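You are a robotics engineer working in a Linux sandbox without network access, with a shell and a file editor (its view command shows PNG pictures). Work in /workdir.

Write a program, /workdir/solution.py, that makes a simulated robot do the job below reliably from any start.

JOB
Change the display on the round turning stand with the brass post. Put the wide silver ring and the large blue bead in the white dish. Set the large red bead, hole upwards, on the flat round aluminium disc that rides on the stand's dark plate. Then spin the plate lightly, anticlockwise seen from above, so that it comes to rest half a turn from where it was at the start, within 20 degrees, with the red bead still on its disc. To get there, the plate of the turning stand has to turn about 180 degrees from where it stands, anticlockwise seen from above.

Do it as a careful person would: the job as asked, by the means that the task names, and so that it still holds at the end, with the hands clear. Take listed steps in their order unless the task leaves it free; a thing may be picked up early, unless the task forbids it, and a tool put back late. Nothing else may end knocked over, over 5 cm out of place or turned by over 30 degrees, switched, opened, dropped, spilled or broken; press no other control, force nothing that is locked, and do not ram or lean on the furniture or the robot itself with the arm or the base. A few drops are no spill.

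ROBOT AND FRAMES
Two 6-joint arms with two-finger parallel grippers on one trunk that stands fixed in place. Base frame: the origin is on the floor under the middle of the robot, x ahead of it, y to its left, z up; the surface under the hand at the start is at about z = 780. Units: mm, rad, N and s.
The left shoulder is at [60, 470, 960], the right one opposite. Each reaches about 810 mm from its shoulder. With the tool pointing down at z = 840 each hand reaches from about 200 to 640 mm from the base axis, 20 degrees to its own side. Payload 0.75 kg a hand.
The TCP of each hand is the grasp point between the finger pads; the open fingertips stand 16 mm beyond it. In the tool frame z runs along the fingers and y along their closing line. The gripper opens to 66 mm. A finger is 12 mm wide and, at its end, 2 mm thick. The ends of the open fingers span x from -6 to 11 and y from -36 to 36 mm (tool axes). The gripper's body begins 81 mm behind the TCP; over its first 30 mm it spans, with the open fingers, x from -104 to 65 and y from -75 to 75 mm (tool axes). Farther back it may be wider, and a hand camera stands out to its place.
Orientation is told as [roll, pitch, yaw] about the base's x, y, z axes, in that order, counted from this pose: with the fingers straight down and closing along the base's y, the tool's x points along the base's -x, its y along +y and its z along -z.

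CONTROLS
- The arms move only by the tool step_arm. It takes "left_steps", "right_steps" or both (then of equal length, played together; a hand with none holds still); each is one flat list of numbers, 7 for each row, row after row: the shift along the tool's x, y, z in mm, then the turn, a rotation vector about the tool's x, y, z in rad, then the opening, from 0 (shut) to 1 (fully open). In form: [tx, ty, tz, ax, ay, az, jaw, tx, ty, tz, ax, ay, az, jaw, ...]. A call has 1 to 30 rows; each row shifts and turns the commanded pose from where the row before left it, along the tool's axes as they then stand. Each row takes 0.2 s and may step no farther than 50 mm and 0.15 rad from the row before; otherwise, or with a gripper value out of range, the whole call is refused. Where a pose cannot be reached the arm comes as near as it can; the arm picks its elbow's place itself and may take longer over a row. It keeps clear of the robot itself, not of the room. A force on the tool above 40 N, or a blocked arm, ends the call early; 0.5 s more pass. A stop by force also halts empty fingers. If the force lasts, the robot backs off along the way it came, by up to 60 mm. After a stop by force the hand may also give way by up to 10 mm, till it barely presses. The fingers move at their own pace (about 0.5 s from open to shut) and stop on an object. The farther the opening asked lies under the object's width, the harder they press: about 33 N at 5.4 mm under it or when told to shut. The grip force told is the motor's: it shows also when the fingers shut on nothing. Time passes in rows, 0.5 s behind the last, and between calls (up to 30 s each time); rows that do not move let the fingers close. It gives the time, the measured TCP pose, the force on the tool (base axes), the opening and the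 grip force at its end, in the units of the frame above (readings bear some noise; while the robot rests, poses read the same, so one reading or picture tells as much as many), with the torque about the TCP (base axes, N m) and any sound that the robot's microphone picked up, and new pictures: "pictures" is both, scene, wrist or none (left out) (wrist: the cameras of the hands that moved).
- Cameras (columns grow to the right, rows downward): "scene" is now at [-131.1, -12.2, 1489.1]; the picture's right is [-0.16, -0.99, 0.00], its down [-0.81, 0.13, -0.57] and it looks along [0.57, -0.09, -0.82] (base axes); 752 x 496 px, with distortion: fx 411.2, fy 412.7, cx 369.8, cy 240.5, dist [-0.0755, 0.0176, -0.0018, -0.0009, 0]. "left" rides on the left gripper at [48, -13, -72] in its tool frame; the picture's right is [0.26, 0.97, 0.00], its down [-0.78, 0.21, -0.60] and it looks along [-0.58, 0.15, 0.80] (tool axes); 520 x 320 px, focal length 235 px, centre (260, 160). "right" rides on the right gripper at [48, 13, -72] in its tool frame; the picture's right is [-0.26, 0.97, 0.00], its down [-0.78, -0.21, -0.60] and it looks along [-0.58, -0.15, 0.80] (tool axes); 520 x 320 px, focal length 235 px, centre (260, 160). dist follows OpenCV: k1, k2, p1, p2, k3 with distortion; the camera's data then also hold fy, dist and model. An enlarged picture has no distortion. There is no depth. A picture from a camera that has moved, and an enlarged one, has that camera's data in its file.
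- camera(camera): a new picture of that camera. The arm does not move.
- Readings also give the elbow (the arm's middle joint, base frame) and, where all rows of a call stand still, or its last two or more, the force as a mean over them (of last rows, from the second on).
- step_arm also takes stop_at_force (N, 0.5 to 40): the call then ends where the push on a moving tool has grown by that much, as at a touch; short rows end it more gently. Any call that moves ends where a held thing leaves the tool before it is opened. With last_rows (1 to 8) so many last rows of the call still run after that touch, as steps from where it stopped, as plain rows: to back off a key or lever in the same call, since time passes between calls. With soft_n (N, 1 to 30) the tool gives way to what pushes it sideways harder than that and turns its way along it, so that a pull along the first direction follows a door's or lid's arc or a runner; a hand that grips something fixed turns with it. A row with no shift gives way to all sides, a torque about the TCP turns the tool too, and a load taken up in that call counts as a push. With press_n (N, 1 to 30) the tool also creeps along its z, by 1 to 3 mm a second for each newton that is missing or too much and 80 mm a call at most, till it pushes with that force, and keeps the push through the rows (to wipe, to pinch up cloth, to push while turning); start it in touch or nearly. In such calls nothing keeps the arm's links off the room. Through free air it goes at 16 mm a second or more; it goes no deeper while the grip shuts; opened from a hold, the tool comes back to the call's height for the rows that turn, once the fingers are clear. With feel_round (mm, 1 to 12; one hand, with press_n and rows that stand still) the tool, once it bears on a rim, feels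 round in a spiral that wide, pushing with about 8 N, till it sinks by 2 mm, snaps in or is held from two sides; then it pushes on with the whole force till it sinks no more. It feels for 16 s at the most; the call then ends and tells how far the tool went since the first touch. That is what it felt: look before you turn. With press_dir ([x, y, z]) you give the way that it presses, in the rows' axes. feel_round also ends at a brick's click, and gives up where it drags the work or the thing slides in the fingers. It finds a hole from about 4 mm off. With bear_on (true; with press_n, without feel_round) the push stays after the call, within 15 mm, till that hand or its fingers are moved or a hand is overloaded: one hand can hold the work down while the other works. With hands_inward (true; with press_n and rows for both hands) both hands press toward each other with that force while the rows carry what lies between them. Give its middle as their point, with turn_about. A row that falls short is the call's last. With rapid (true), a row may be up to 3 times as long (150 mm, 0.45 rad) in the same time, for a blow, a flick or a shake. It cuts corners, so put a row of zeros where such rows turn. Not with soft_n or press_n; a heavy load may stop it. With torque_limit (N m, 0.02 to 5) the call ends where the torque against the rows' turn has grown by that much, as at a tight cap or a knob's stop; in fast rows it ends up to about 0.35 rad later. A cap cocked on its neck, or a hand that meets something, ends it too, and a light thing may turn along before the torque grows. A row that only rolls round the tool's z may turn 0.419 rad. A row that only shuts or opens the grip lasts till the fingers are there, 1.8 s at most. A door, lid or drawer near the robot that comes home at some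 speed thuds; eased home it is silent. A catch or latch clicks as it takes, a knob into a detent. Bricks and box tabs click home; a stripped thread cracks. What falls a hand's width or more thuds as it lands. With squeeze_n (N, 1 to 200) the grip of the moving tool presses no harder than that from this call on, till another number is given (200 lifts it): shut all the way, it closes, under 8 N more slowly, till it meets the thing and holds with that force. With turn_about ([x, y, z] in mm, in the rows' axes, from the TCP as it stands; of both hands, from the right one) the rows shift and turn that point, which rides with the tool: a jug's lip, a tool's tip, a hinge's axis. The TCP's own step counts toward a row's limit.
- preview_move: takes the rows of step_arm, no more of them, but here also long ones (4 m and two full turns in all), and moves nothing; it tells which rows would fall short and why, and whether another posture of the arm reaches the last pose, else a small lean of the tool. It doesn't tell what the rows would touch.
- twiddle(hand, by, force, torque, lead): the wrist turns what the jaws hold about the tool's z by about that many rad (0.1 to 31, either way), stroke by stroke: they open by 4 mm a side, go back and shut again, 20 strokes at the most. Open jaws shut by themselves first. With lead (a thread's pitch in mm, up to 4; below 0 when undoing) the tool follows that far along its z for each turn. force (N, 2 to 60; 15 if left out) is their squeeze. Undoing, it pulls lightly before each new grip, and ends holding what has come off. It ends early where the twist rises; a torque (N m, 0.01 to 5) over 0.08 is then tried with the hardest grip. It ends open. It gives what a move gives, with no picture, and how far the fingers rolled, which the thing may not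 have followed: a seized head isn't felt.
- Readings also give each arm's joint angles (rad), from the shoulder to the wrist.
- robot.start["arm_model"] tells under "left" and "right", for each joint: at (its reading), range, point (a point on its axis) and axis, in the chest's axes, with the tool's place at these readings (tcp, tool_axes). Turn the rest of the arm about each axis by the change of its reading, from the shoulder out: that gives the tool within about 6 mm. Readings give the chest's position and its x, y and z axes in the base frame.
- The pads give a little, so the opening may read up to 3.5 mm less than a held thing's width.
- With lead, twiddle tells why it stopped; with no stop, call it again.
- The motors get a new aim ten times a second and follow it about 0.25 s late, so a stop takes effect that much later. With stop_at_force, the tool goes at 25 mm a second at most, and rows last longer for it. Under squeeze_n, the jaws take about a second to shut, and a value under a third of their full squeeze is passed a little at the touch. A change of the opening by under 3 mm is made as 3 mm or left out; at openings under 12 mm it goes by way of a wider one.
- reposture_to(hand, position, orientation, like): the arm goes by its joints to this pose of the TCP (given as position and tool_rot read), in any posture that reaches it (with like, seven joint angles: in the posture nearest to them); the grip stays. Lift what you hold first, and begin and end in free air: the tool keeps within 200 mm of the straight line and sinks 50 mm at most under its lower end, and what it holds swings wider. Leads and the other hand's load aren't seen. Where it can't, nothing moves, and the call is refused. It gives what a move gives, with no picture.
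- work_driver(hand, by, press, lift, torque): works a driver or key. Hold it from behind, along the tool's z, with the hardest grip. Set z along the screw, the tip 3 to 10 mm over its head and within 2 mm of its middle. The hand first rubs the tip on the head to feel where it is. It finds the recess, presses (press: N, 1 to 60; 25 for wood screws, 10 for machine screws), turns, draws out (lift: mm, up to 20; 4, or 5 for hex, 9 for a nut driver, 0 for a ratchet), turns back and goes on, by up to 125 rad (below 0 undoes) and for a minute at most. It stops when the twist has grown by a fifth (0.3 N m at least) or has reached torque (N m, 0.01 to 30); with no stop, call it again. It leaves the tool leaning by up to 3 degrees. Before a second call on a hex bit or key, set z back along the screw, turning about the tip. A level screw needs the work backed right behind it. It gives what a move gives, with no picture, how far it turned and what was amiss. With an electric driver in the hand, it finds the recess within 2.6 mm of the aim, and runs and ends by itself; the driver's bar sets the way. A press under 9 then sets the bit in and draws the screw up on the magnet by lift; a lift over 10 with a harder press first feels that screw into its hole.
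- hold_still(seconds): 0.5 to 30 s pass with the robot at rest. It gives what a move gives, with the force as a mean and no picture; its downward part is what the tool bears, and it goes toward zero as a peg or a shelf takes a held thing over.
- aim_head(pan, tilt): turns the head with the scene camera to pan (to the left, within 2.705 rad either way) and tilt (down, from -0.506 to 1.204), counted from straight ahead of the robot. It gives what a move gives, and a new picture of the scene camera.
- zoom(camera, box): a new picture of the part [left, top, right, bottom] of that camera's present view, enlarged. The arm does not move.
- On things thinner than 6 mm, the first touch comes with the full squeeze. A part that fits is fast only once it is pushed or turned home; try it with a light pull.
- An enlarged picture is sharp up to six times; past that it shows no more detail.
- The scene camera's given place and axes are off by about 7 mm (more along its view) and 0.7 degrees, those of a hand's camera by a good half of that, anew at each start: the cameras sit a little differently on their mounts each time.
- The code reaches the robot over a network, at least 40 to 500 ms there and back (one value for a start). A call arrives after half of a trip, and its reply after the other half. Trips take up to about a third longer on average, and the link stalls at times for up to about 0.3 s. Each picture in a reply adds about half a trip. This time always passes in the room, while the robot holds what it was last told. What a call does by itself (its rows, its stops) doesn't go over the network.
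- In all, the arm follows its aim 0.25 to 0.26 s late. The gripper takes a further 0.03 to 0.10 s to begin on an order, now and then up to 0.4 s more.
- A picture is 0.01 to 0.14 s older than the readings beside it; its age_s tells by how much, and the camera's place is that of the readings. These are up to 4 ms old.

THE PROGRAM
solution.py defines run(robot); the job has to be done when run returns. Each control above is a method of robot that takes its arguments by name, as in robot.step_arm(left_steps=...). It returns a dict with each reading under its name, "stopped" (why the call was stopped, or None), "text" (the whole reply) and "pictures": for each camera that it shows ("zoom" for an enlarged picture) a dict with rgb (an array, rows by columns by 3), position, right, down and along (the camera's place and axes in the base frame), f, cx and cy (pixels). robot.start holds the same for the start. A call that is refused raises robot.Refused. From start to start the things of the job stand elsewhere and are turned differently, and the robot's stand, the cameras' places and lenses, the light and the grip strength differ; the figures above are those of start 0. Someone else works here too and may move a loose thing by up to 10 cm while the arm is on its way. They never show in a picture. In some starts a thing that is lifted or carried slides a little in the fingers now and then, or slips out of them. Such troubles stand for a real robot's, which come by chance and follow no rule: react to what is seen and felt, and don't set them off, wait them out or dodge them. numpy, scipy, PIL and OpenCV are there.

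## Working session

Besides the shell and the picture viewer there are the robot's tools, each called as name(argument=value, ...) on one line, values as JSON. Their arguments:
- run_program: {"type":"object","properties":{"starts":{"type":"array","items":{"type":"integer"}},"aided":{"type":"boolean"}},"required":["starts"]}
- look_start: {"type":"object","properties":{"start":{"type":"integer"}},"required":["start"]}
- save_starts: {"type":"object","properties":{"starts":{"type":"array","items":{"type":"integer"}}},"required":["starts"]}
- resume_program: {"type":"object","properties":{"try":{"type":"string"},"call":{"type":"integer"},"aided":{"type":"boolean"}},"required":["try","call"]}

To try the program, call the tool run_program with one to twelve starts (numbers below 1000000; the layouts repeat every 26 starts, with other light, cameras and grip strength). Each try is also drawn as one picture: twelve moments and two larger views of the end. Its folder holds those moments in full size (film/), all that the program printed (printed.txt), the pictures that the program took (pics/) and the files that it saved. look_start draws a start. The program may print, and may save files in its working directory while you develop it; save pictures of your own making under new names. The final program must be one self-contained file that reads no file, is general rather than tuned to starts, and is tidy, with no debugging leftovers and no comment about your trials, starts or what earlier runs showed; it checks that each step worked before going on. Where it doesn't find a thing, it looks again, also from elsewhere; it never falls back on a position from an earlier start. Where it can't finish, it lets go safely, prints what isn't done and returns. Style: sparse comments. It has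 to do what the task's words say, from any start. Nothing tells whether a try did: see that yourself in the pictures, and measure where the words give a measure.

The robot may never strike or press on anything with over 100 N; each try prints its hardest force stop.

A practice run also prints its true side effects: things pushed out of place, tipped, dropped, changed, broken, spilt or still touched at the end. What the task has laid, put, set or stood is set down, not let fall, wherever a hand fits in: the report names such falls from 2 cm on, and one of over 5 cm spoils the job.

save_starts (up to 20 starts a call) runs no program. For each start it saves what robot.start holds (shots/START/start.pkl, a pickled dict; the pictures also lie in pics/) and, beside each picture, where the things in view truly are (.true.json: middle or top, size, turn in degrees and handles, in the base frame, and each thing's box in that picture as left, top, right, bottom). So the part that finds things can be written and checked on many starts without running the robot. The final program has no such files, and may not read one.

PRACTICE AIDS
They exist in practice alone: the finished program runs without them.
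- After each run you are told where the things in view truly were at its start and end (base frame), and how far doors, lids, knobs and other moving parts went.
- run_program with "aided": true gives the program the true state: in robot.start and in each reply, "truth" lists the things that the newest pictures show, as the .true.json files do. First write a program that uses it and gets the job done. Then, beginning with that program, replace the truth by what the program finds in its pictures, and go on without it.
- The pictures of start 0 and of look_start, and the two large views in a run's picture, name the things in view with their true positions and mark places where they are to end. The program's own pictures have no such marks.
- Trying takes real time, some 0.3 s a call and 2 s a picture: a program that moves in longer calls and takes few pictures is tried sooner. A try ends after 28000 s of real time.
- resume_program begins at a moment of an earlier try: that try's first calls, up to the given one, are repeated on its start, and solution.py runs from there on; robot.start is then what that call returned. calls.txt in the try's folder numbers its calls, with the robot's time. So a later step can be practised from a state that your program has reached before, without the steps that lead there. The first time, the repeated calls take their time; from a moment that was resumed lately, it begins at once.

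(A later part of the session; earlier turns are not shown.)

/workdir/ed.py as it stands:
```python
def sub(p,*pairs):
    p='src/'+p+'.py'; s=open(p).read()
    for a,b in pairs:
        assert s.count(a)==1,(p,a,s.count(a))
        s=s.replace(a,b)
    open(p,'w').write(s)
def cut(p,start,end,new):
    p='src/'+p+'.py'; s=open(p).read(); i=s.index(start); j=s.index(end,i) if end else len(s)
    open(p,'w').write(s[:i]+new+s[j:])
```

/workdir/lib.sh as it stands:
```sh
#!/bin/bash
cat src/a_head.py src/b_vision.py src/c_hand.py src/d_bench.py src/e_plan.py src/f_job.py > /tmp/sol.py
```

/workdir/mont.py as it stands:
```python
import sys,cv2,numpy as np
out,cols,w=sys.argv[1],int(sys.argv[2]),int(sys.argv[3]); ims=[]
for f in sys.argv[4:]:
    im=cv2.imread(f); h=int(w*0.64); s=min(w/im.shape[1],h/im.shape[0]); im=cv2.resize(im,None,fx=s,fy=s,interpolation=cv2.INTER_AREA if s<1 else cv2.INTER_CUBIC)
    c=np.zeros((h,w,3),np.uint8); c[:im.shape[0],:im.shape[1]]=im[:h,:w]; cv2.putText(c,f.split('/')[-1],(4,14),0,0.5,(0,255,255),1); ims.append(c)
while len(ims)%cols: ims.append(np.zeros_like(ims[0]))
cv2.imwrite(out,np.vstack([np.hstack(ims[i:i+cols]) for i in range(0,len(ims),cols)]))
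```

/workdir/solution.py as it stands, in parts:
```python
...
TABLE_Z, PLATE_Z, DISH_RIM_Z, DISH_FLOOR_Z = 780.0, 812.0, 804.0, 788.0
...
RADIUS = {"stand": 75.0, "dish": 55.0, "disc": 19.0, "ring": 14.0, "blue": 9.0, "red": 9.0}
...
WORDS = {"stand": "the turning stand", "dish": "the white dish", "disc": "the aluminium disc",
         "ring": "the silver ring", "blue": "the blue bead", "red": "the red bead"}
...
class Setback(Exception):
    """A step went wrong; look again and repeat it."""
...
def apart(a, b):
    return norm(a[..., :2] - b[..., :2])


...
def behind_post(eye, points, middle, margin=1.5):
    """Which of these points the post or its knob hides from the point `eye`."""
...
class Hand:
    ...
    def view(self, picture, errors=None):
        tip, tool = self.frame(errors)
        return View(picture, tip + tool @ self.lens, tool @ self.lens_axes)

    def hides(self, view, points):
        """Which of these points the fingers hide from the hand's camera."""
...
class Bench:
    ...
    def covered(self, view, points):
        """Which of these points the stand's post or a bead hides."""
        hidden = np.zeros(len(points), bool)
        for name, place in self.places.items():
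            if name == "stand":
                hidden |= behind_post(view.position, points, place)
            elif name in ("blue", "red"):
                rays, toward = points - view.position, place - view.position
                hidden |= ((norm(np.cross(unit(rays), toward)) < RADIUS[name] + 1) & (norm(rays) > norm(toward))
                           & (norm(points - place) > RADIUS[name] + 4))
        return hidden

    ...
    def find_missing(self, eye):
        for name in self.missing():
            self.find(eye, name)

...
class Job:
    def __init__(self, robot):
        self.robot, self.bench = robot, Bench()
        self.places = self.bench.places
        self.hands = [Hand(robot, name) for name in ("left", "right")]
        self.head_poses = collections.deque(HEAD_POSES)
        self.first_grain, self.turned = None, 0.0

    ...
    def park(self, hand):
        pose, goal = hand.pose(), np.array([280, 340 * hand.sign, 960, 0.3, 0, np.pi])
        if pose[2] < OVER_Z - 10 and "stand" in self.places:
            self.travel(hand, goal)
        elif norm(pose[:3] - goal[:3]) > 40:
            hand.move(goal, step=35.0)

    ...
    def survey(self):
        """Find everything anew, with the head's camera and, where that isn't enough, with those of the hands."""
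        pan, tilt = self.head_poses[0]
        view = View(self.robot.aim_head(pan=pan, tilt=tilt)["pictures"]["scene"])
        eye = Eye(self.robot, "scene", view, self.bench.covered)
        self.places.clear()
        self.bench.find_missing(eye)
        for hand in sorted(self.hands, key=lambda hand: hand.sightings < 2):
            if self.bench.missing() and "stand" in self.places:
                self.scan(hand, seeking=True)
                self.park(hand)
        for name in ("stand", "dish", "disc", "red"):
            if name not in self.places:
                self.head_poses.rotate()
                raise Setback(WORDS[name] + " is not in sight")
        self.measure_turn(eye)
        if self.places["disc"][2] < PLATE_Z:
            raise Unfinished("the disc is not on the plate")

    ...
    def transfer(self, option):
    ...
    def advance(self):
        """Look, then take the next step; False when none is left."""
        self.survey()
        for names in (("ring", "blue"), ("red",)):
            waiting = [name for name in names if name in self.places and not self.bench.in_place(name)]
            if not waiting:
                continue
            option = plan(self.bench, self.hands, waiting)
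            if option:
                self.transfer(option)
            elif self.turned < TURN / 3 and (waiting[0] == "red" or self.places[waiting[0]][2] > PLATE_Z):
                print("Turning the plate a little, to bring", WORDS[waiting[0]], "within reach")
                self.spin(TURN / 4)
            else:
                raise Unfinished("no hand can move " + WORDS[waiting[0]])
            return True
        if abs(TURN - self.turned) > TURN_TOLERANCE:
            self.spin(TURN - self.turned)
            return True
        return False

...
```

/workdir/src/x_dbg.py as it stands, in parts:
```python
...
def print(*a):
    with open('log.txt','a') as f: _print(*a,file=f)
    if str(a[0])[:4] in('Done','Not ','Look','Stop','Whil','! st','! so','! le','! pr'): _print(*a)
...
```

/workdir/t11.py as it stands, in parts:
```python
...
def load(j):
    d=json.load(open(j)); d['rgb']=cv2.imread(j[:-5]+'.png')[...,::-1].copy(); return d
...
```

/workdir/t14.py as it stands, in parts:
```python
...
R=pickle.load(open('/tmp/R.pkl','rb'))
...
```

run_program(starts=[218,219,220,221,222,223,224,225])

```text
start 218: the program ran to its end; ended at 334 s after 212 calls; force stops 0; side effects: none; picture: runs/028_start218/film.png
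truly, at the start (base frame, mm): wide silver ring middle [391.0, -6.0, 815.0], turned -128.0 degrees; trinket dish middle [273.0, 129.0, 792.0], turned 164.0 degrees; large blue ceramic bead middle [392.0, -84.0, 819.0], turned 0.0 degrees; large red ceramic bead middle [332.0, -169.0, 787.0], turned -69.0 degrees; aluminium pendant blank middle [328.0, -19.0, 813.0], turned -42.0 degrees; plate of the turning stand middle [360.0, -50.0, 813.0], turned to -0.0 degrees (shut 0.0, open 360.0); start key of the UV lamp middle [565.0, 75.0, 869.0], slid to -0.0 (shut 0.0, open 2.0); turning display stand middle [360.0, -50.0, 790.0], turned -90.0 degrees; tray of the UV lamp middle [565.0, 115.0, 802.0], slid to 0.0 (shut 0.0, open 92.0); mould of pink resin gel middle [505.0, 250.0, 788.0], turned -90.0 degrees; silver flower link middle [558.0, -265.0, 787.0], turned -48.0 degrees; silver flower link middle [559.0, -252.0, 789.0], turned -114.0 degrees; UV resin lamp middle [595.0, 115.0, 824.0], turned -90.0 degrees; silver flower link middle [569.0, -255.0, 788.0], turned -70.0 degrees; silver flower link middle [572.0, -244.0, 788.0], turned -42.0 degrees; spool of rust brown waxed thread middle [610.0, -305.0, 805.0], turned -90.0 degrees
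truly, at the end (base frame, mm): wide silver ring middle [284.0, 120.0, 791.0], turned -94.0 degrees; trinket dish middle [274.0, 129.0, 792.0], turned 165.0 degrees; large blue ceramic bead middle [265.0, 139.0, 795.0], turned -72.0 degrees; large red ceramic bead middle [391.0, -82.0, 822.0], turned 38.0 degrees; aluminium pendant blank middle [391.0, -82.0, 813.0], turned 136.0 degrees; plate of the turning stand middle [360.0, -51.0, 813.0], turned to 178.8 degrees (shut 0.0, open 360.0); mould of pink resin gel middle [505.0, 250.0, 788.0], turned -90.0 degrees; lever of the embossing press middle [577.0, 402.0, 1015.0], turned to -0.0 degrees (shut 0.0, open 76.0); ram of the press middle [575.0, 440.0, 927.0], slid to -0.0 (shut 0.0, open 40.0); turning display stand middle [360.0, -51.0, 790.0], turned -90.0 degrees; brass bangle middle [330.0, -650.0, 784.0], turned -90.0 degrees; spool of rust brown waxed thread middle [610.0, -305.0, 805.0], turned -90.0 degrees; spool of purple and white waxed thread middle [611.0, -406.0, 805.0], turned -90.0 degrees; tray of the UV lamp middle [565.0, 115.0, 802.0], slid to 0.0 (shut 0.0, open 92.0); start key of the UV lamp middle [565.0, 75.0, 869.0], slid to -0.0 (shut 0.0, open 2.0); bead box middle [630.0, -350.0, 805.0], turned -90.0 degrees
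truly, parts that move: plate of the turning stand turns from 0 (shut) to 360 (open) degrees: -0 at the start, -6.8 to 178.8 on the way, 178.8 at the end; start key of the UV lamp slides from 0 (shut) to 2 (open) mm: -0 at the start, -0 to -0 on the way, -0 at the end; tray of the UV lamp slides from 0 (shut) to 92 (open) mm: 0 at the start, 0 to 0 on the way, 0 at the end; lever of the embossing press turns from 0 (shut) to 76 (open) degrees: -0 at the start, -0 to -0 on the way, -0 at the end; ram of the press slides from 0 (shut) to 40 (open) mm: -0 at the start, -0 to -0 on the way, -0 at the end
Done; the plate turned 178 degrees.

start 219: the program ran to its end; ended at 63 s after 57 calls; force stops 0; side effects: none; picture: runs/028_start219/film.png
truly, at the start (base frame, mm): wide silver ring middle [460.0, 10.0, 815.0], turned 6.0 degrees; trinket dish middle [378.0, 221.0, 792.0], turned -41.0 degrees; large blue ceramic bead middle [402.0, 63.0, 819.0], turned -141.0 degrees; large red ceramic bead middle [355.0, -95.0, 787.0], turned 122.0 degrees; aluminium pendant blank middle [376.0, 1.0, 813.0], turned 131.0 degrees; plate of the turning stand middle [410.0, 0.0, 813.0], turned to -0.0 degrees (shut 0.0, open 360.0); turning display stand middle [410.0, 0.0, 790.0], turned -90.0 degrees; start key of the UV lamp middle [615.0, 125.0, 869.0], slid to -0.0 (shut 0.0, open 2.0); mould of pink resin gel middle [555.0, 300.0, 788.0], turned -90.0 degrees; tray of the UV lamp middle [615.0, 165.0, 802.0], slid to 0.0 (shut 0.0, open 92.0); UV resin lamp middle [645.0, 165.0, 824.0], turned -90.0 degrees; silver flower link middle [622.0, -194.0, 788.0], turned -42.0 degrees; lever of the embossing press middle [627.0, 452.0, 1015.0],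 turned to -0.0 degrees (shut 0.0, open 76.0); spool of rust brown waxed thread middle [660.0, -255.0, 805.0], turned -90.0 degrees
truly, at the end (base frame, mm): wide silver ring middle [460.0, 10.0, 815.0], turned 5.0 degrees; trinket dish middle [378.0, 221.0, 792.0], turned -41.0 degrees; large blue ceramic bead middle [365.0, 234.0, 795.0], turned -129.0 degrees; large red ceramic bead middle [355.0, -95.0, 787.0], turned 122.0 degrees; aluminium pendant blank middle [376.0, 1.0, 813.0], turned 131.0 degrees; plate of the turning stand middle [410.0, 0.0, 813.0], turned to -0.3 degrees (shut 0.0, open 360.0); mould of pink resin gel middle [555.0, 300.0, 788.0], turned -90.0 degrees; brass bangle middle [380.0, -600.0, 784.0], turned -90.0 degrees; lever of the embossing press middle [627.0, 452.0, 1015.0], turned to -0.0 degrees (shut 0.0, open 76.0); ram of the press middle [625.0, 490.0, 927.0], slid to -0.0 (shut 0.0, open 40.0); start key of the UV lamp middle [615.0, 125.0, 869.0], slid to -0.0 (shut 0.0, open 2.0); turning display stand middle [410.0, 0.0, 790.0], turned -90.0 degrees; tray of the UV lamp middle [615.0, 165.0, 802.0], slid to 0.0 (shut 0.0, open 92.0); spool of purple and white waxed thread middle [661.0, -356.0, 805.0], turned -90.0 degrees; UV resin lamp middle [645.0, 165.0, 824.0], turned -90.0 degrees; spool of rust brown waxed thread middle [660.0, -255.0, 805.0], turned -90.0 degrees
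truly, parts that move: plate of the turning stand turns from 0 (shut) to 360 (open) degrees: -0 at the start, -0.3 to -0 on the way, -0.3 at the end; start key of the UV lamp slides from 0 (shut) to 2 (open) mm: -0 at the start, -0 to -0 on the way, -0 at the end; tray of the UV lamp slides from 0 (shut) to 92 (open) mm: 0 at the start, 0 to 0 on the way, 0 at the end; lever of the embossing press turns from 0 (shut) to 76 (open) degrees: -0 at the start, -0 to -0 on the way, -0 at the end; ram of the press slides from 0 (shut) to 40 (open) mm: -0 at the start, -0 to -0 on the way, -0 at the end
Stopped, because no hand can move the silver ring
Not done: the silver ring is not seen in the dish; the red bead is not seen upright on the disc; the plate was last seen turned by 0 degrees

start 220: the program ran to its end; ended at 312 s after 244 calls; force stops 0; side effects: none; picture: runs/028_start220/film.png
truly, at the start (base frame, mm): wide silver ring middle [355.0, -3.0, 815.0], turned 27.0 degrees; trinket dish middle [441.0, 106.0, 792.0], turned -18.0 degrees; large blue ceramic bead middle [394.0, -96.0, 819.0], turned -128.0 degrees; large red ceramic bead middle [232.0, -130.0, 787.0], turned 138.0 degrees; aluminium pendant blank middle [324.0, -64.0, 813.0], turned -55.0 degrees; plate of the turning stand middle [360.0, -50.0, 813.0], turned to 0.0 degrees (shut 0.0, open 360.0); turning display stand middle [360.0, -50.0, 790.0], turned -90.0 degrees; start key of the UV lamp middle [565.0, 75.0, 869.0], slid to -0.0 (shut 0.0, open 2.0); tray of the UV lamp middle [565.0, 115.0, 802.0], slid to 0.0 (shut 0.0, open 92.0); UV resin lamp middle [595.0, 115.0, 824.0], turned -90.0 degrees; mould of pink resin gel middle [505.0, 250.0, 788.0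], turned -90.0 degrees; silver flower link middle [559.0, -251.0, 789.0], turned -114.0 degrees; silver flower link middle [558.0, -265.0, 787.0], turned -48.0 degrees; silver flower link middle [572.0, -244.0, 788.0], turned -42.0 degrees; spool of rust brown waxed thread middle [610.0, -305.0, 805.0], turned -90.0 degrees; lever of the embossing press middle [577.0, 402.0, 1015.0], turned to -0.0 degrees (shut 0.0, open 76.0)
truly, at the end (base frame, mm): wide silver ring middle [431.0, 114.0, 791.0], turned 65.0 degrees; trinket dish middle [441.0, 106.0, 792.0], turned -18.0 degrees; large blue ceramic bead middle [456.0, 90.0, 795.0], turned -88.0 degrees; large red ceramic bead middle [394.0, -43.0, 822.0], turned 174.0 degrees; aluminium pendant blank middle [396.0, -41.0, 813.0], turned 119.0 degrees; plate of the turning stand middle [359.0, -51.0, 813.0], turned to 173.6 degrees (shut 0.0, open 360.0); lever of the embossing press middle [577.0, 402.0, 1015.0], turned to -0.0 degrees (shut 0.0, open 76.0); mould of pink resin gel middle [505.0, 250.0, 788.0], turned -90.0 degrees; ram of the press middle [575.0, 440.0, 927.0], slid to -0.0 (shut 0.0, open 40.0); silver flower link middle [559.0, -251.0, 789.0], turned -114.0 degrees; turning display stand middle [359.0, -51.0, 790.0], turned -90.0 degrees; brass bangle middle [330.0, -650.0, 784.0], turned -90.0 degrees; spool of rust brown waxed thread middle [610.0, -305.0, 805.0], turned -90.0 degrees; spool of purple and white waxed thread middle [611.0, -406.0, 805.0], turned -90.0 degrees; bead box middle [630.0, -350.0, 805.0], turned -90.0 degrees; tray of the UV lamp middle [565.0, 115.0, 802.0], slid to 0.0 (shut 0.0, open 92.0)
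truly, parts that move: plate of the turning stand turns from 0 (shut) to 360 (open) degrees: 0 at the start, -3.2 to 173.6 on the way, 173.6 at the end; start key of the UV lamp slides from 0 (shut) to 2 (open) mm: -0 at the start, -0 to -0 on the way, -0 at the end; tray of the UV lamp slides from 0 (shut) to 92 (open) mm: 0 at the start, 0 to 0 on the way, 0 at the end; lever of the embossing press turns from 0 (shut) to 76 (open) degrees: -0 at the start, -0 to -0 on the way, -0 at the end; ram of the press slides from 0 (shut) to 40 (open) mm: -0 at the start, -0 to -0 on the way, -0 at the end
Done; the plate turned 174 degrees.

start 221: the program ran to its end; ended at 363 s after 251 calls; force stops 0; side effects: none; picture: runs/028_start221/film.png
truly, at the start (base frame, mm): wide silver ring middle [351.0, 27.0, 815.0], turned 7.0 degrees; trinket dish middle [350.0, 221.0, 792.0], turned -175.0 degrees; large blue ceramic bead middle [400.0, -11.0, 819.0], turned -75.0 degrees; large red ceramic bead middle [329.0, -162.0, 787.0], turned 152.0 degrees; aluminium pendant blank middle [323.0, -18.0, 813.0], turned 61.0 degrees; plate of the turning stand middle [360.0, 0.0, 813.0], turned to 0.0 degrees (shut 0.0, open 360.0); turning display stand middle [360.0, 0.0, 790.0], turned -90.0 degrees; start key of the UV lamp middle [565.0, 125.0, 869.0], slid to -0.0 (shut 0.0, open 2.0); silver flower link middle [559.0, -201.0, 789.0], turned -114.0 degrees; silver flower link middle [558.0, -215.0, 787.0], turned -48.0 degrees; silver flower link middle [561.0, -193.0, 787.0], turned -10.0 degrees; silver flower link middle [569.0, -205.0, 788.0], turned -70.0 degrees; silver flower link middle [572.0, -194.0, 788.0], turned -42.0 degrees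; spool of rust brown waxed thread middle [610.0, -255.0, 805.0], turned -90.0 degrees; tray of the UV lamp middle [565.0, 165.0, 802.0], slid to 0.0 (shut 0.0, open 92.0); UV resin lamp middle [595.0, 165.0, 824.0], turned -90.0 degrees
truly, at the end (base frame, mm): wide silver ring middle [361.0, 210.0, 791.0], turned 22.0 degrees; trinket dish middle [350.0, 221.0, 792.0], turned -175.0 degrees; large blue ceramic bead middle [340.0, 233.0, 795.0], turned -148.0 degrees; large red ceramic bead middle [395.0, 16.0, 822.0], turned -45.0 degrees; aluminium pendant blank middle [397.0, 17.0, 813.0], turned -120.0 degrees; plate of the turning stand middle [359.0, -1.0, 813.0], turned to 178.2 degrees (shut 0.0, open 360.0); mould of pink resin gel middle [505.0, 300.0, 788.0], turned -90.0 degrees; lever of the embossing press middle [577.0, 452.0, 1015.0], turned to -0.0 degrees (shut 0.0, open 76.0); brass bangle middle [330.0, -600.0, 784.0], turned -90.0 degrees; ram of the press middle [575.0, 490.0, 927.0], slid to -0.0 (shut 0.0, open 40.0); start key of the UV lamp middle [565.0, 125.0, 869.0], slid to -0.0 (shut 0.0, open 2.0); tray of the UV lamp middle [565.0, 165.0, 802.0], slid to 0.0 (shut 0.0, open 92.0); spool of purple and white waxed thread middle [611.0, -356.0, 805.0], turned -90.0 degrees; turning display stand middle [359.0, -1.0, 790.0], turned -90.0 degrees; spool of rust brown waxed thread middle [610.0, -255.0, 805.0], turned -90.0 degrees; UV resin lamp middle [595.0, 165.0, 824.0], turned -90.0 degrees
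truly, parts that move: plate of the turning stand turns from 0 (shut) to 360 (open) degrees: 0 at the start, -4.1 to 178.2 on the way, 178.2 at the end; start key of the UV lamp slides from 0 (shut) to 2 (open) mm: -0 at the start, -0 to -0 on the way, -0 at the end; tray of the UV lamp slides from 0 (shut) to 92 (open) mm: 0 at the start, 0 to 0 on the way, 0 at the end; lever of the embossing press turns from 0 (shut) to 76 (open) degrees: -0 at the start, -0 to -0 on the way, -0 at the end; ram of the press slides from 0 (shut) to 40 (open) mm: -0 at the start, -0 to -0 on the way, -0 at the end
Looking again, because the blue bead is not where it was
Done; the plate turned 179 degrees.

start 222: the program ran to its end; ended at 299 s after 259 calls; force stops 0; side effects: none; picture: runs/028_start222/film.png
truly, at the start (base frame, mm): wide silver ring middle [409.0, 38.0, 815.0], turned -150.0 degrees; trinket dish middle [458.0, 164.0, 792.0], turned 16.0 degrees; large blue ceramic bead middle [470.0, -6.0, 819.0], turned 30.0 degrees; large red ceramic bead middle [392.0, -142.0, 787.0], turned 49.0 degrees; aluminium pendant blank middle [356.0, 6.0, 813.0], turned -92.0 degrees; plate of the turning stand middle [410.0, 0.0, 813.0], turned to 0.0 degrees (shut 0.0, open 360.0); turning display stand middle [410.0, 0.0, 790.0], turned -90.0 degrees; start key of the UV lamp middle [615.0, 125.0, 869.0], slid to -0.0 (shut 0.0, open 2.0); mould of pink resin gel middle [555.0, 300.0, 788.0], turned -90.0 degrees; tray of the UV lamp middle [615.0, 165.0, 802.0], slid to 0.0 (shut 0.0, open 92.0)
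truly, at the end (base frame, mm): wide silver ring middle [469.0, 154.0, 791.0], turned -125.0 degrees; trinket dish middle [458.0, 164.0, 792.0], turned 16.0 degrees; large blue ceramic bead middle [446.0, 176.0, 795.0], turned -27.0 degrees; large red ceramic bead middle [460.0, -13.0, 822.0], turned -163.0 degrees; aluminium pendant blank middle [463.0, -11.0, 813.0], turned 83.0 degrees; plate of the turning stand middle [410.0, -1.0, 813.0], turned to 175.0 degrees (shut 0.0, open 360.0); mould of pink resin gel middle [555.0, 300.0, 788.0], turned -90.0 degrees; brass bangle middle [380.0, -600.0, 784.0], turned -90.0 degrees; lever of the embossing press middle [627.0, 452.0, 1015.0], turned to -0.0 degrees (shut 0.0, open 76.0); ram of the press middle [625.0, 490.0, 927.0], slid to -0.0 (shut 0.0, open 40.0); turning display stand middle [410.0, -1.0, 790.0], turned -90.0 degrees; start key of the UV lamp middle [615.0, 125.0, 869.0], slid to -0.0 (shut 0.0, open 2.0); tray of the UV lamp middle [615.0, 165.0, 802.0], slid to 0.0 (shut 0.0, open 92.0); spool of purple and white waxed thread middle [661.0, -356.0, 805.0], turned -90.0 degrees; spool of rust brown waxed thread middle [660.0, -255.0, 805.0], turned -90.0 degrees; UV resin lamp middle [645.0, 165.0, 824.0], turned -90.0 degrees
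truly, parts that move: plate of the turning stand turns from 0 (shut) to 360 (open) degrees: 0 at the start, -4.9 to 175 on the way, 175 at the end; start key of the UV lamp slides from 0 (shut) to 2 (open) mm: -0 at the start, -0 to -0 on the way, -0 at the end; tray of the UV lamp slides from 0 (shut) to 92 (open) mm: 0 at the start, 0 to 0 on the way, 0 at the end; lever of the embossing press turns from 0 (shut) to 76 (open) degrees: -0 at the start, -0 to -0 on the way, -0 at the end; ram of the press slides from 0 (shut) to 40 (open) mm: -0 at the start, -0 to -0 on the way, -0 at the end
Done; the plate turned 175 degrees.

start 223: the program ran to its end; ended at 271 s after 254 calls; force stops 0; side effects: none; picture: runs/028_start223/film.png
truly, at the start (base frame, mm): wide silver ring middle [414.0, 8.0, 815.0], turned 92.0 degrees; trinket dish middle [324.0, 143.0, 792.0], turned -8.0 degrees; large blue ceramic bead middle [369.0, -24.0, 819.0], turned -15.0 degrees; large red ceramic bead middle [285.0, -182.0, 787.0], turned 26.0 degrees; aluminium pendant blank middle [325.0, -15.0, 813.0], turned -62.0 degrees; plate of the turning stand middle [360.0, 0.0, 813.0], turned to -0.0 degrees (shut 0.0, open 360.0); turning display stand middle [360.0, 0.0, 790.0], turned -90.0 degrees; start key of the UV lamp middle [565.0, 125.0, 869.0], slid to -0.0 (shut 0.0, open 2.0); silver flower link middle [558.0, -215.0, 787.0], turned -48.0 degrees; silver flower link middle [559.0, -202.0, 789.0], turned -114.0 degrees; silver flower link middle [569.0, -205.0, 788.0], turned -70.0 degrees; spool of rust brown waxed thread middle [610.0, -255.0, 805.0], turned -90.0 degrees; spool of purple and white waxed thread middle [611.0, -356.0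, 805.0], turned -90.0 degrees; bead box middle [630.0, -300.0, 805.0], turned -90.0 degrees; tray of the UV lamp middle [565.0, 165.0, 802.0], slid to 0.0 (shut 0.0, open 92.0); UV resin lamp middle [595.0, 165.0, 824.0], turned -90.0 degrees
truly, at the end (base frame, mm): wide silver ring middle [337.0, 129.0, 791.0], turned 148.0 degrees; trinket dish middle [324.0, 143.0, 792.0], turned -8.0 degrees; large blue ceramic bead middle [314.0, 153.0, 795.0], turned -52.0 degrees; large red ceramic bead middle [395.0, 8.0, 822.0], turned 170.0 degrees; aluminium pendant blank middle [396.0, 9.0, 813.0], turned 111.0 degrees; plate of the turning stand middle [359.0, -2.0, 813.0], turned to 172.5 degrees (shut 0.0, open 360.0); mould of pink resin gel middle [505.0, 300.0, 788.0], turned -90.0 degrees; brass bangle middle [330.0, -600.0, 784.0], turned -90.0 degrees; lever of the embossing press middle [577.0, 452.0, 1015.0], turned to -0.0 degrees (shut 0.0, open 76.0); ram of the press middle [575.0, 490.0, 927.0], slid to -0.0 (shut 0.0, open 40.0); spool of purple and white waxed thread middle [611.0, -356.0, 805.0], turned -90.0 degrees; start key of the UV lamp middle [565.0, 125.0, 869.0], slid to -0.0 (shut 0.0, open 2.0); spool of rust brown waxed thread middle [610.0, -255.0, 805.0], turned -90.0 degrees; tray of the UV lamp middle [565.0, 165.0, 802.0], slid to 0.0 (shut 0.0, open 92.0); turning display stand middle [359.0, -2.0, 790.0], turned -90.0 degrees; bead box middle [630.0, -300.0, 805.0], turned -90.0 degrees
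truly, parts that move: plate of the turning stand turns from 0 (shut) to 360 (open) degrees: -0 at the start, -7.8 to 172.5 on the way, 172.5 at the end; start key of the UV lamp slides from 0 (shut) to 2 (open) mm: -0 at the start, -0 to -0 on the way, -0 at the end; tray of the UV lamp slides from 0 (shut) to 92 (open) mm: 0 at the start, 0 to 0 on the way, 0 at the end; lever of the embossing press turns from 0 (shut) to 76 (open) degrees: -0 at the start, -0 to -0 on the way, -0 at the end; ram of the press slides from 0 (shut) to 40 (open) mm: -0 at the start, -0 to -0 on the way, -0 at the end
Done; the plate turned 173 degrees.

start 224: the program ran to its end; ended at 215 s after 171 calls; force stops 0; side effects: none; picture: runs/028_start224/film.png
truly, at the start (base frame, mm): wide silver ring middle [353.0, -60.0, 815.0], turned -117.0 degrees; trinket dish middle [262.0, 103.0, 792.0], turned -136.0 degrees; large blue ceramic bead middle [391.0, -155.0, 819.0], turned 79.0 degrees; large red ceramic bead middle [333.0, -270.0, 787.0], turned 156.0 degrees; aluminium pendant blank middle [311.0, -114.0, 813.0], turned -112.0 degrees; plate of the turning stand middle [360.0, -100.0, 813.0], turned to 0.0 degrees (shut 0.0, open 360.0); start key of the UV lamp middle [565.0, 25.0, 869.0], slid to -0.0 (shut 0.0, open 2.0); turning display stand middle [360.0, -100.0, 790.0], turned -90.0 degrees; tray of the UV lamp middle [565.0, 65.0, 802.0], slid to 0.0 (shut 0.0, open 92.0); UV resin lamp middle [595.0, 65.0, 824.0], turned -90.0 degrees; mould of pink resin gel middle [505.0, 200.0, 788.0], turned -90.0 degrees; silver flower link middle [559.0, -301.0, 789.0], turned -114.0 degrees; lever of the embossing press middle [577.0,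 352.0, 1015.0], turned to -0.0 degrees (shut 0.0, open 76.0); spool of rust brown waxed thread middle [610.0, -355.0, 805.0], turned -90.0 degrees; ram of the press middle [575.0, 390.0, 927.0], slid to -0.0 (shut 0.0, open 40.0); spool of purple and white waxed thread middle [611.0, -456.0, 805.0], turned -90.0 degrees
truly, at the end (base frame, mm): wide silver ring middle [263.0, 110.0, 791.0], turned 23.0 degrees; trinket dish middle [261.0, 103.0, 792.0], turned -136.0 degrees; large blue ceramic bead middle [263.0, 86.0, 795.0], turned 72.0 degrees; large red ceramic bead middle [404.0, -84.0, 822.0], turned -23.0 degrees; aluminium pendant blank middle [408.0, -82.0, 813.0], turned 73.0 degrees; plate of the turning stand middle [360.0, -100.0, 813.0], turned to 184.8 degrees (shut 0.0, open 360.0); lever of the embossing press middle [577.0, 352.0, 1015.0], turned to -0.0 degrees (shut 0.0, open 76.0); ram of the press middle [575.0, 390.0, 927.0], slid to -0.0 (shut 0.0, open 40.0); turning display stand middle [360.0, -100.0, 790.0], turned -90.0 degrees; mould of pink resin gel middle [505.0, 200.0, 788.0], turned -90.0 degrees; silver flower link middle [559.0, -301.0, 789.0], turned -114.0 degrees; spool of rust brown waxed thread middle [610.0, -355.0, 805.0], turned -90.0 degrees; spool of purple and white waxed thread middle [611.0, -456.0, 805.0], turned -90.0 degrees; bead box middle [630.0, -400.0, 805.0], turned -90.0 degrees; spool of black waxed thread middle [651.0, -378.0, 804.0], turned -90.0 degrees; brass bangle middle [330.0, -700.0, 784.0], turned -90.0 degrees
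truly, parts that move: plate of the turning stand turns from 0 (shut) to 360 (open) degrees: 0 at the start, -6.1 to 184.8 on the way, 184.8 at the end; start key of the UV lamp slides from 0 (shut) to 2 (open) mm: -0 at the start, -0 to -0 on the way, -0 at the end; tray of the UV lamp slides from 0 (shut) to 92 (open) mm: 0 at the start, 0 to 0 on the way, 0 at the end; lever of the embossing press turns from 0 (shut) to 76 (open) degrees: -0 at the start, -0 to -0 on the way, -0 at the end; ram of the press slides from 0 (shut) to 40 (open) mm: -0 at the start, -0 to -0 on the way, -0 at the end
Done; the plate turned 185 degrees.

start 225: the program ran to its end; ended at 247 s after 224 calls; force stops 0; side effects: none; picture: runs/028_start225/film.png
truly, at the start (base frame, mm): wide silver ring middle [375.0, 9.0, 815.0], turned 176.0 degrees; trinket dish middle [384.0, 105.0, 792.0], turned 169.0 degrees; large blue ceramic bead middle [388.0, -103.0, 819.0], turned -68.0 degrees; large red ceramic bead middle [277.0, -196.0, 787.0], turned -158.0 degrees; aluminium pendant blank middle [308.0, -46.0, 813.0], turned -105.0 degrees; plate of the turning stand middle [360.0, -50.0, 813.0], turned to 0.0 degrees (shut 0.0, open 360.0); turning display stand middle [360.0, -50.0, 790.0], turned -90.0 degrees; start key of the UV lamp middle [565.0, 75.0, 869.0], slid to -0.0 (shut 0.0, open 2.0); tray of the UV lamp middle [565.0, 115.0, 802.0], slid to 0.0 (shut 0.0, open 92.0); UV resin lamp middle [595.0, 115.0, 824.0], turned -90.0 degrees; mould of pink resin gel middle [505.0, 250.0, 788.0], turned -90.0 degrees; silver flower link middle [559.0, -252.0, 789.0], turned -114.0 degrees; lever of the embossing press middle [577.0, 402.0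, 1015.0], turned to -0.0 degrees (shut 0.0, open 76.0); spool of rust brown waxed thread middle [610.0, -305.0, 805.0], turned -90.0 degrees; order card middle [695.0, -95.0, 784.0], turned -90.0 degrees; ram of the press middle [575.0, 440.0, 927.0], slid to -0.0 (shut 0.0, open 40.0)
truly, at the end (base frame, mm): wide silver ring middle [376.0, 114.0, 791.0], turned -153.0 degrees; trinket dish middle [384.0, 105.0, 792.0], turned 169.0 degrees; large blue ceramic bead middle [397.0, 90.0, 795.0], turned -99.0 degrees; large red ceramic bead middle [386.0, -40.0, 822.0], turned -2.0 degrees; aluminium pendant blank middle [387.0, -39.0, 813.0], turned 72.0 degrees; plate of the turning stand middle [360.0, -50.0, 813.0], turned to 176.5 degrees (shut 0.0, open 360.0); mould of pink resin gel middle [505.0, 250.0, 788.0], turned -90.0 degrees; lever of the embossing press middle [577.0, 402.0, 1015.0], turned to -0.0 degrees (shut 0.0, open 76.0); ram of the press middle [575.0, 440.0, 927.0], slid to -0.0 (shut 0.0, open 40.0); turning display stand middle [360.0, -50.0, 790.0], turned -90.0 degrees; brass bangle middle [330.0, -650.0, 784.0], turned -90.0 degrees; spool of rust brown waxed thread middle [610.0, -305.0, 805.0], turned -90.0 degrees; spool of purple and white waxed thread middle [611.0, -406.0, 805.0], turned -90.0 degrees; bead box middle [630.0, -350.0, 805.0], turned -90.0 degrees; start key of the UV lamp middle [565.0, 75.0, 869.0], slid to -0.0 (shut 0.0, open 2.0); tray of the UV lamp middle [565.0, 115.0, 802.0], slid to 0.0 (shut 0.0, open 92.0)
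truly, parts that move: plate of the turning stand turns from 0 (shut) to 360 (open) degrees: 0 at the start, -3.7 to 176.5 on the way, 176.5 at the end; start key of the UV lamp slides from 0 (shut) to 2 (open) mm: -0 at the start, -0 to -0 on the way, -0 at the end; tray of the UV lamp slides from 0 (shut) to 92 (open) mm: 0 at the start, 0 to 0 on the way, 0 at the end; lever of the embossing press turns from 0 (shut) to 76 (open) degrees: -0 at the start, -0 to -0 on the way, -0 at the end; ram of the press slides from 0 (shut) to 40 (open) mm: -0 at the start, -0 to -0 on the way, -0 at the end
Done; the plate turned 177 degrees.
```

```bash
cd /workdir && cat t11.py; ./lib.sh; ls runs/028_start219/pics/*.png | xargs -n1 basename | tr '\n' ' '; tail -8 runs/028_start219/calls.txt; python t11.py 'runs/028_start219' | cut -c1-400
```

```text
import numpy as np,cv2,glob,sys,json,os,re
sys.path.insert(0,'/tmp')
import sol as S
from sol import *
np.set_printoptions(precision=1,suppress=True,linewidth=200)
def load(j):
    d=json.load(open(j)); d['rgb']=cv2.imread(j[:-5]+'.png')[...,::-1].copy(); return d
class Mock:
    def __init__(s,pics):
        s.wide=View(pics[0]); s.views=[View(p,s.wide.position,s.wide.axes) for p in pics[1:]]
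    def close(s,point,radius):
        for k in (1,0.5):
            for v in s.views:
                if v.holds(v.project(point),radius*v.scale(point)*k): return v
        return s.wide
def groups(d):
    js=sorted(glob.glob(d+'/pics/*.json')); out=[]; cur=None
    for j in js:
        if j.endswith('scene.json') and not j.endswith('000_scene.json'): cur=[j]; out.append(cur)
        elif cur and j.endswith('zoom.json') and json.load(open(j))['position'][2]>1300: cur.append(j)
    return out
LOG=[]
_fit=S.fit
def fit_(*a,**k):
    r=_fit(*a,**k); LOG.append(r[2].sum(0)); return r
S.fit=fit_
def one(g):
    b=Bench(); e=Mock([load(j) for j in g]); e.hidden=b.covered; res={}
    for n in PATTERNS:
        LOG.clear(); ok=b.find(e,n); col=None
        if ok and n in HALF:
            v=e.close(b.places[n],20); col=np.median(v.colours(v.project(circle(b.places[n],PATTERNS[n][1],None,24)[0])),0)
        res[n]=(ok,b.places.get(n),list(LOG),col)
    return g[0],res
if __name__=='__main__':
    from multiprocessing import Pool
    import pickle
    G=[g for d in sorted(glob.glob(sys.argv[1])) if os.path.isdir(d) for g in groups(d)]
    R=Pool(2).map(one,G); pickle.dump(R,open('/tmp/R.pkl','wb')); print(len(R))
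    for f,res in R:
        for n,(ok,p,log,col) in res.items():
            if not ok or log[-1][0]<0.8*log[-1][1]: print(f[5:-11].replace('/pics',''),n,'OK' if ok else 'MISSING',p,*log)
    for n in HALF:
        C=np.array([r[n][3] for _,r in R if r[n][0]])
        print(n,'R/G',np.percentile(C[:,0]/C[:,1],[0,50,100])*100,'B/G',np.percentile(C[:,2]/C[:,1],[0,50,100])*100,'R/B',np.percentile(C[:,0]/C[:,2],[0,50,100])*100)
000_left.png 000_right.png 000_scene.png 006_scene.png 007_zoom.png 008_zoom.png 011_zoom.png 014_left.png 018_left.png 022_left.png 025_left.png 035_left.png 045_left.png 051_left.png 065_scene.png 066_zoom.png 067_zoom.png 50 55.8 s step_arm
51 55.9 s preview_move
52 57.9 s step_arm
53 58.1 s preview_move
54 61.1 s step_arm
55 62.2 s aim_head
56 62.4 s zoom
57 62.6 s zoom
2
disc R/G [90.4 90.6 90.8] B/G [107.5 107.5 107.6] R/B [84.1 84.3 84.4]
ring R/G [91.9 92.  92.2] B/G [102.  102.3 102.5] R/B [89.9 90.  90.1]
blue R/G [39.9 39.9 39.9] B/G [135.2 135.2 135.2] R/B [29.5 29.5 29.5]
red R/G [197.7 199.  200.2] B/G [69.7 69.7 69.8] R/B [283.5 285.4 287.3]
```

```bash
cd /workdir && python - <<'EOF'
import pickle
for f,res in pickle.load(open('/tmp/R.pkl','rb')):
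    print(f); [print('  ',n,r[0],r[1],r[2]) for n,r in res.items()]
EOF
p=runs/028_start219/pics; python mont.py /tmp/m.png 3 560 $p/065_scene.png $p/066_zoom.png $p/067_zoom.png
```

```text
runs/028_start219/pics/006_scene.json
   stand True [400.10319787   0.98410488 812.        ] [array([141, 156])]
   dish True [369.9464867  221.87133098 804.        ] [array([96, 96])]
   disc True [365.89384256   2.22124504 813.5       ] [array([48, 48])]
   red True [344.29820021 -93.92114524 787.        ] [array([48, 48])]
   blue True [392.7663611   63.47657607 819.        ] [array([47, 48])]
   ring True [476.22761865  11.53269196 783.        ] [array([19, 19]), array([20, 20])]
runs/028_start219/pics/065_scene.json
   stand True [400.086152     1.00177785 812.        ] [array([143, 156])]
   dish True [370.00625333 221.75481034 804.        ] [array([96, 96])]
   disc True [365.87834414   2.34531403 813.5       ] [array([48, 48])]
   red True [344.26665292 -93.99410448 787.        ] [array([48, 48])]
   blue True [357.59633115 235.10584609 795.        ] [array([48, 48])]
   ring True [476.27233601  11.31048446 783.        ] [array([19, 19]), array([20, 20])]
```

View /tmp/m.png

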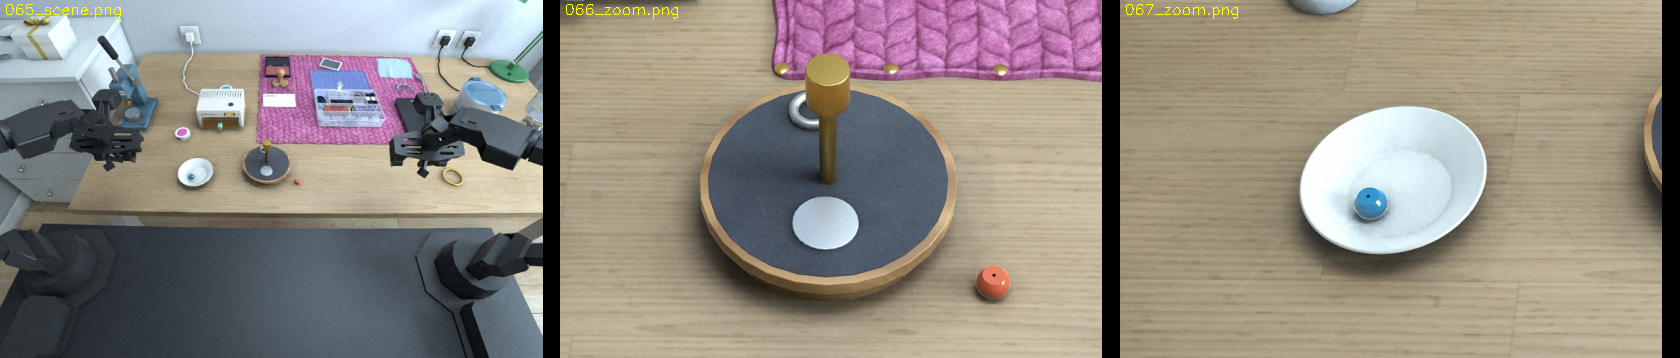

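```bash
cd /workdir && cp solution.py solution_v1.py && cat > /tmp/e.py <<'EOF'
import sys; sys.path.insert(0,'/workdir')
from ed import *
sub('d_bench',
('"""Which of these points the stand\'s post or a bead hides."""\n        hidden = np.zeros(len(points), bool)\n',
 '"""Which of these points the stand or a bead hides."""\n        hidden, rays = np.zeros(len(points), bool), points - view.position\n'),
("""                hidden |= behind_post(view.position, points, place)
""","""                share = (PLATE_Z - view.position[2]) / np.minimum(rays[:, 2:], -1e-6)
                over_plate = apart(view.position + share * rays, place) < RADIUS[name]
                hidden |= behind_post(view.position, points, place) | (over_plate & (points[:, 2] < PLATE_Z - 4))
"""),
("rays, toward = points - view.position, place - view.position","toward = place - view.position"))
sub('f_job',
("self.first_grain, self.turned = None, 0.0","self.first_grain, self.turned, self.doubted = None, 0.0, []"),
("""        self.bench.find_missing(eye)
        for hand in sorted""","""        self.bench.find_missing(eye)
        unsure = {name: self.places.pop(name) for name in self.doubted if name in self.places}
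        for hand in sorted"""),
("""                self.park(hand)
        for name in ("stand", "dish", "disc", "red"):""","""                self.park(hand)
        self.places.update(unsure | self.places)
        for name in ("stand", "dish", "disc", "red"):"""),
("""            if option:
                self.transfer(option)
""","""            if option:
                self.doubted = [option.name]
                self.transfer(option)
                self.doubted = []
            elif not self.doubted:
                self.doubted = waiting
                raise Setback("no grip is free for " + WORDS[waiting[0]])
"""))
EOF
python /tmp/e.py && ./lib.sh && time python t11.py 'runs/02[0-8]*' | cut -c1-200 | grep -v "022_\|025_"
```

```text
349
020_start121/183 red MISSING None [21 48] [20 48] [ 9 48]
020_start122/004 red OK [ 339.2 -127.2  787. ] [31 48]
020_start124/004 stand OK [ 358.4 -111.3  812. ] [120 156]
020_start124/049 stand OK [ 358.3 -111.4  812. ] [122 156]
020_start124/146 red MISSING None [21 21] [21 21] [19 48] [18 48] [18 48]
020_start126/004 ring MISSING None [19 19]
020_start126/048 ring MISSING None [19 19]
020_start126/093 ring MISSING None [18 18]
020_start128/050 ring OK [384.8 116.4 791. ] [35 44]
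020_start128/172 red MISSING None [25 25] [25 25] [20 48] [19 48] [20 48]
020_start129/051 ring OK [457.7 114.9 791. ] [32 42]
020_start129/094 red OK [ 262.4 -194.   787. ] [36 48]
020_start129/094 ring OK [457.8 114.9 791. ] [32 44]
020_start129/126 ring OK [457.8 114.9 791. ] [30 42]
020_start129/161 ring OK [457.7 114.8 791. ] [34 43]
020_start129/178 ring OK [457.9 114.9 791. ] [31 42]
021_start130/046 ring OK [425.6 225.  791. ] [27 48]
021_start130/070 ring OK [425.6 225.  791. ] [26 48]
021_start130/092 ring OK [425.6 225.  791. ] [27 48]
021_start130/143 ring OK [425.5 225.1 791. ] [28 48]
021_start130/186 ring OK [425.7 225.1 791. ] [29 48]
021_start130/219 ring OK [425.5 225.2 791. ] [28 48]
021_start130/246 ring OK [425.5 225.2 791. ] [29 48]
021_start132/004 blue MISSING None [ 9 40] [11 48] [16 48] [12 48]
021_start132/051 blue MISSING None [ 8 39] [13 48] [14 48] [13 48]
021_start133/004 red OK [ 311.2 -227.2  787. ] [33 48]
021_start133/053 red OK [ 310.9 -227.2  787. ] [37 48]
021_start133/098 red OK [ 311.2 -227.1  787. ] [36 48]
021_start133/146 red MISSING None [18 19] [20 48] [20 48] [ 9 48]
021_start135/135 red MISSING None [18 48] [19 48] [ 8 48]
021_start137/004 ring MISSING None
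021_start137/065 ring MISSING None
021_start137/107 ring OK [272.2 120.9 791. ] [33 48]
021_start137/140 ring OK [272.2 120.8 791. ] [33 48]
021_start137/158 red MISSING None [8 8] [19 48] [19 48] [10 48]
021_start137/158 ring OK [272.2 120.8 791. ] [33 48]
021_start145/004 ring MISSING None
021_start151/176 red MISSING None [25 25] [25 25] [10 20] [11 48] [20 48] [20 48]
026_start200/260 red MISSING None [21 21] [21 21] [11 17] [20 48] [20 48] [11 48]
026_start202/197 red MISSING None [21 21] [21 21] [22 22] [20 48] [10 48] [19 48]
026_start205/077 ring OK [383.5 132.4 791. ] [36 48]
026_start205/136 red OK [ 341.2 -278.7  787. ] [31 48]
026_start205/195 red OK [ 341. -280.  787.] [32 48]
026_start206/077 red OK [ 255.8 -191.   787. ] [37 48]
026_start206/127 red OK [ 255.7 -191.   787. ] [34 48]
026_start206/209 red MISSING None [25 25] [24 25] [19 48] [19 48] [21 48]
026_start207/268 red MISSING None [22 23] [ 5 11] [21 23] [ 9 48] [22 48] [21 48]
026_start208/061 ring OK [413.3 226.1 791. ] [32 43]
026_start208/084 ring OK [413.3 226.1 791. ] [29 44]
026_start208/142 ring OK [413.4 226.2 791. ] [31 43]
026_start208/201 ring OK [413.1 226.  791. ] [33 44]
026_start208/248 ring OK [413.5 226.4 791. ] [29 43]
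026_start208/272 ring OK [413.5 226.3 791. ] [29 44]
027_start210/006 red OK [ 357.1 -166.8  787. ] [35 48]
027_start210/006 blue MISSING None [ 9 44] [ 8 36] [15 47] [13 46] [12 44]
027_start210/071 red OK [ 357.5 -166.9  787. ] [37 48]
027_start210/071 blue MISSING None [ 9 39] [ 9 48] [ 9 39] [13 47] [17 44] [12 46]
027_start210/132 red OK [ 357.5 -166.9  787. ] [36 48]
027_start211/064 red OK [ 313.5 -229.1  787. ] [37 48]
027_start211/192 red MISSING None [19 48] [10 48] [20 48]
027_start213/148 ring OK [345.4  90.5 791. ] [38 48]
027_start213/197 ring OK [345.3  90.5 791. ] [37 48]
027_start213/218 red MISSING None [20 48] [10 48] [20 48]
027_start213/218 ring OK [345.4  90.5 791. ] [37 48]
027_start215/006 ring MISSING None
027_start215/070 ring MISSING None
027_start215/201 red MISSING None [4 4] [20 48] [19 48] [21 48]
027_start216/006 red OK [ 360.6 -266.4  787. ] [38 48]
027_start216/213 ring OK [381.7 122.3 791. ] [38 48]
027_start216/266 ring OK [381.7 122.2 791. ] [37 48]
027_start216/293 red MISSING None [20 20] [20 20] [20 20] [19 48] [ 9 48]
027_start216/293 ring OK [381.7 122.3 791. ] [38 48]
028_start219/006 ring MISSING None [19 19]
028_start219/065 ring MISSING None [19 19]
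028_start220/075 ring OK [429.8 119.1 791. ] [37 48]
028_start220/271 red MISSING None [25 25] [25 25] [20 48] [20 48] [21 48]
028_start222/006 blue MISSING None [11 48] [13 48] [14 48] [17 48]
028_start222/078 blue MISSING None [13 13] [ 9 48] [14 48] [14 48] [14 48]
028_start222/283 red MISSING None [23 23] [23 23] [ 5 12] [23 48] [22 48] [23 48]
028_start223/005 ring MISSING None [14 14]
028_start223/275 red MISSING None [22 22] [22 22] [10 18] [20 48] [10 48] [20 48]
028_start224/006 red OK [ 327.9 -277.9  787. ] [34 48]
028_start225/133 ring OK [385.5 125.1 791. ] [37 48]
028_start225/185 ring OK [385.3 125.1 791. ] [35 48]
028_start225/252 ring OK [385.3 125.2 791. ] [38 48]
disc R/G [ 85.5  93.2 143.7] B/G [ 69.  107.  114.7] R/B [ 75.2  87.2 208.2]
ring R/G [ 89.1  95.1 112.3] B/G [ 79.9 100.7 106.9] R/B [ 83.9  94.4 140.5]
blue R/G [33.  40.2 61.4] B/G [124.7 134.3 144.6] R/B [24.1 29.9 45.2]
red R/G [176.8 205.5 229.4] B/G [62.3 72.2 82. ] R/B [218.6 284.1 354.7]
real	2m12.187s
user	4m7.344s
sys	0m9.303s
```

```bash
cd /workdir && ls runs/028_start221/pics/*.png | xargs -n1 basename | tr '\n' ' '
```

```text
000_left.png 000_right.png 000_scene.png 006_scene.png 007_zoom.png 008_zoom.png 009_zoom.png 012_zoom.png 016_left.png 019_left.png 023_left.png 027_left.png 031_left.png 043_left.png 051_left.png 066_scene.png 067_zoom.png 068_zoom.png 069_zoom.png 074_left.png 077_left.png 086_left.png 093_scene.png 094_zoom.png 095_zoom.png 096_zoom.png 098_zoom.png 102_right.png 106_right.png 109_right.png 113_right.png 119_right.png 135_right.png 142_right.png 156_scene.png 157_zoom.png 158_zoom.png 159_zoom.png 163_left.png 166_left.png 169_left.png 173_left.png 183_left.png 191_left.png 201_left.png 214_scene.png 215_zoom.png 216_zoom.png 217_zoom.png 220_right.png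 223_right.png 231_right.png 242_right.png 247_right.png 260_scene.png 261_zoom.png 262_zoom.png 265_right.png 272_right.png 284_scene.png 285_zoom.png 286_zoom.png 
```

```bash
cd /workdir && p=runs/028_start221/pics; python mont.py /tmp/m.png 3 520 $p/067_zoom.png $p/074_left.png $p/077_left.png $p/086_left.png $p/094_zoom.png $p/119_right.png
```

```text
(no output)
```

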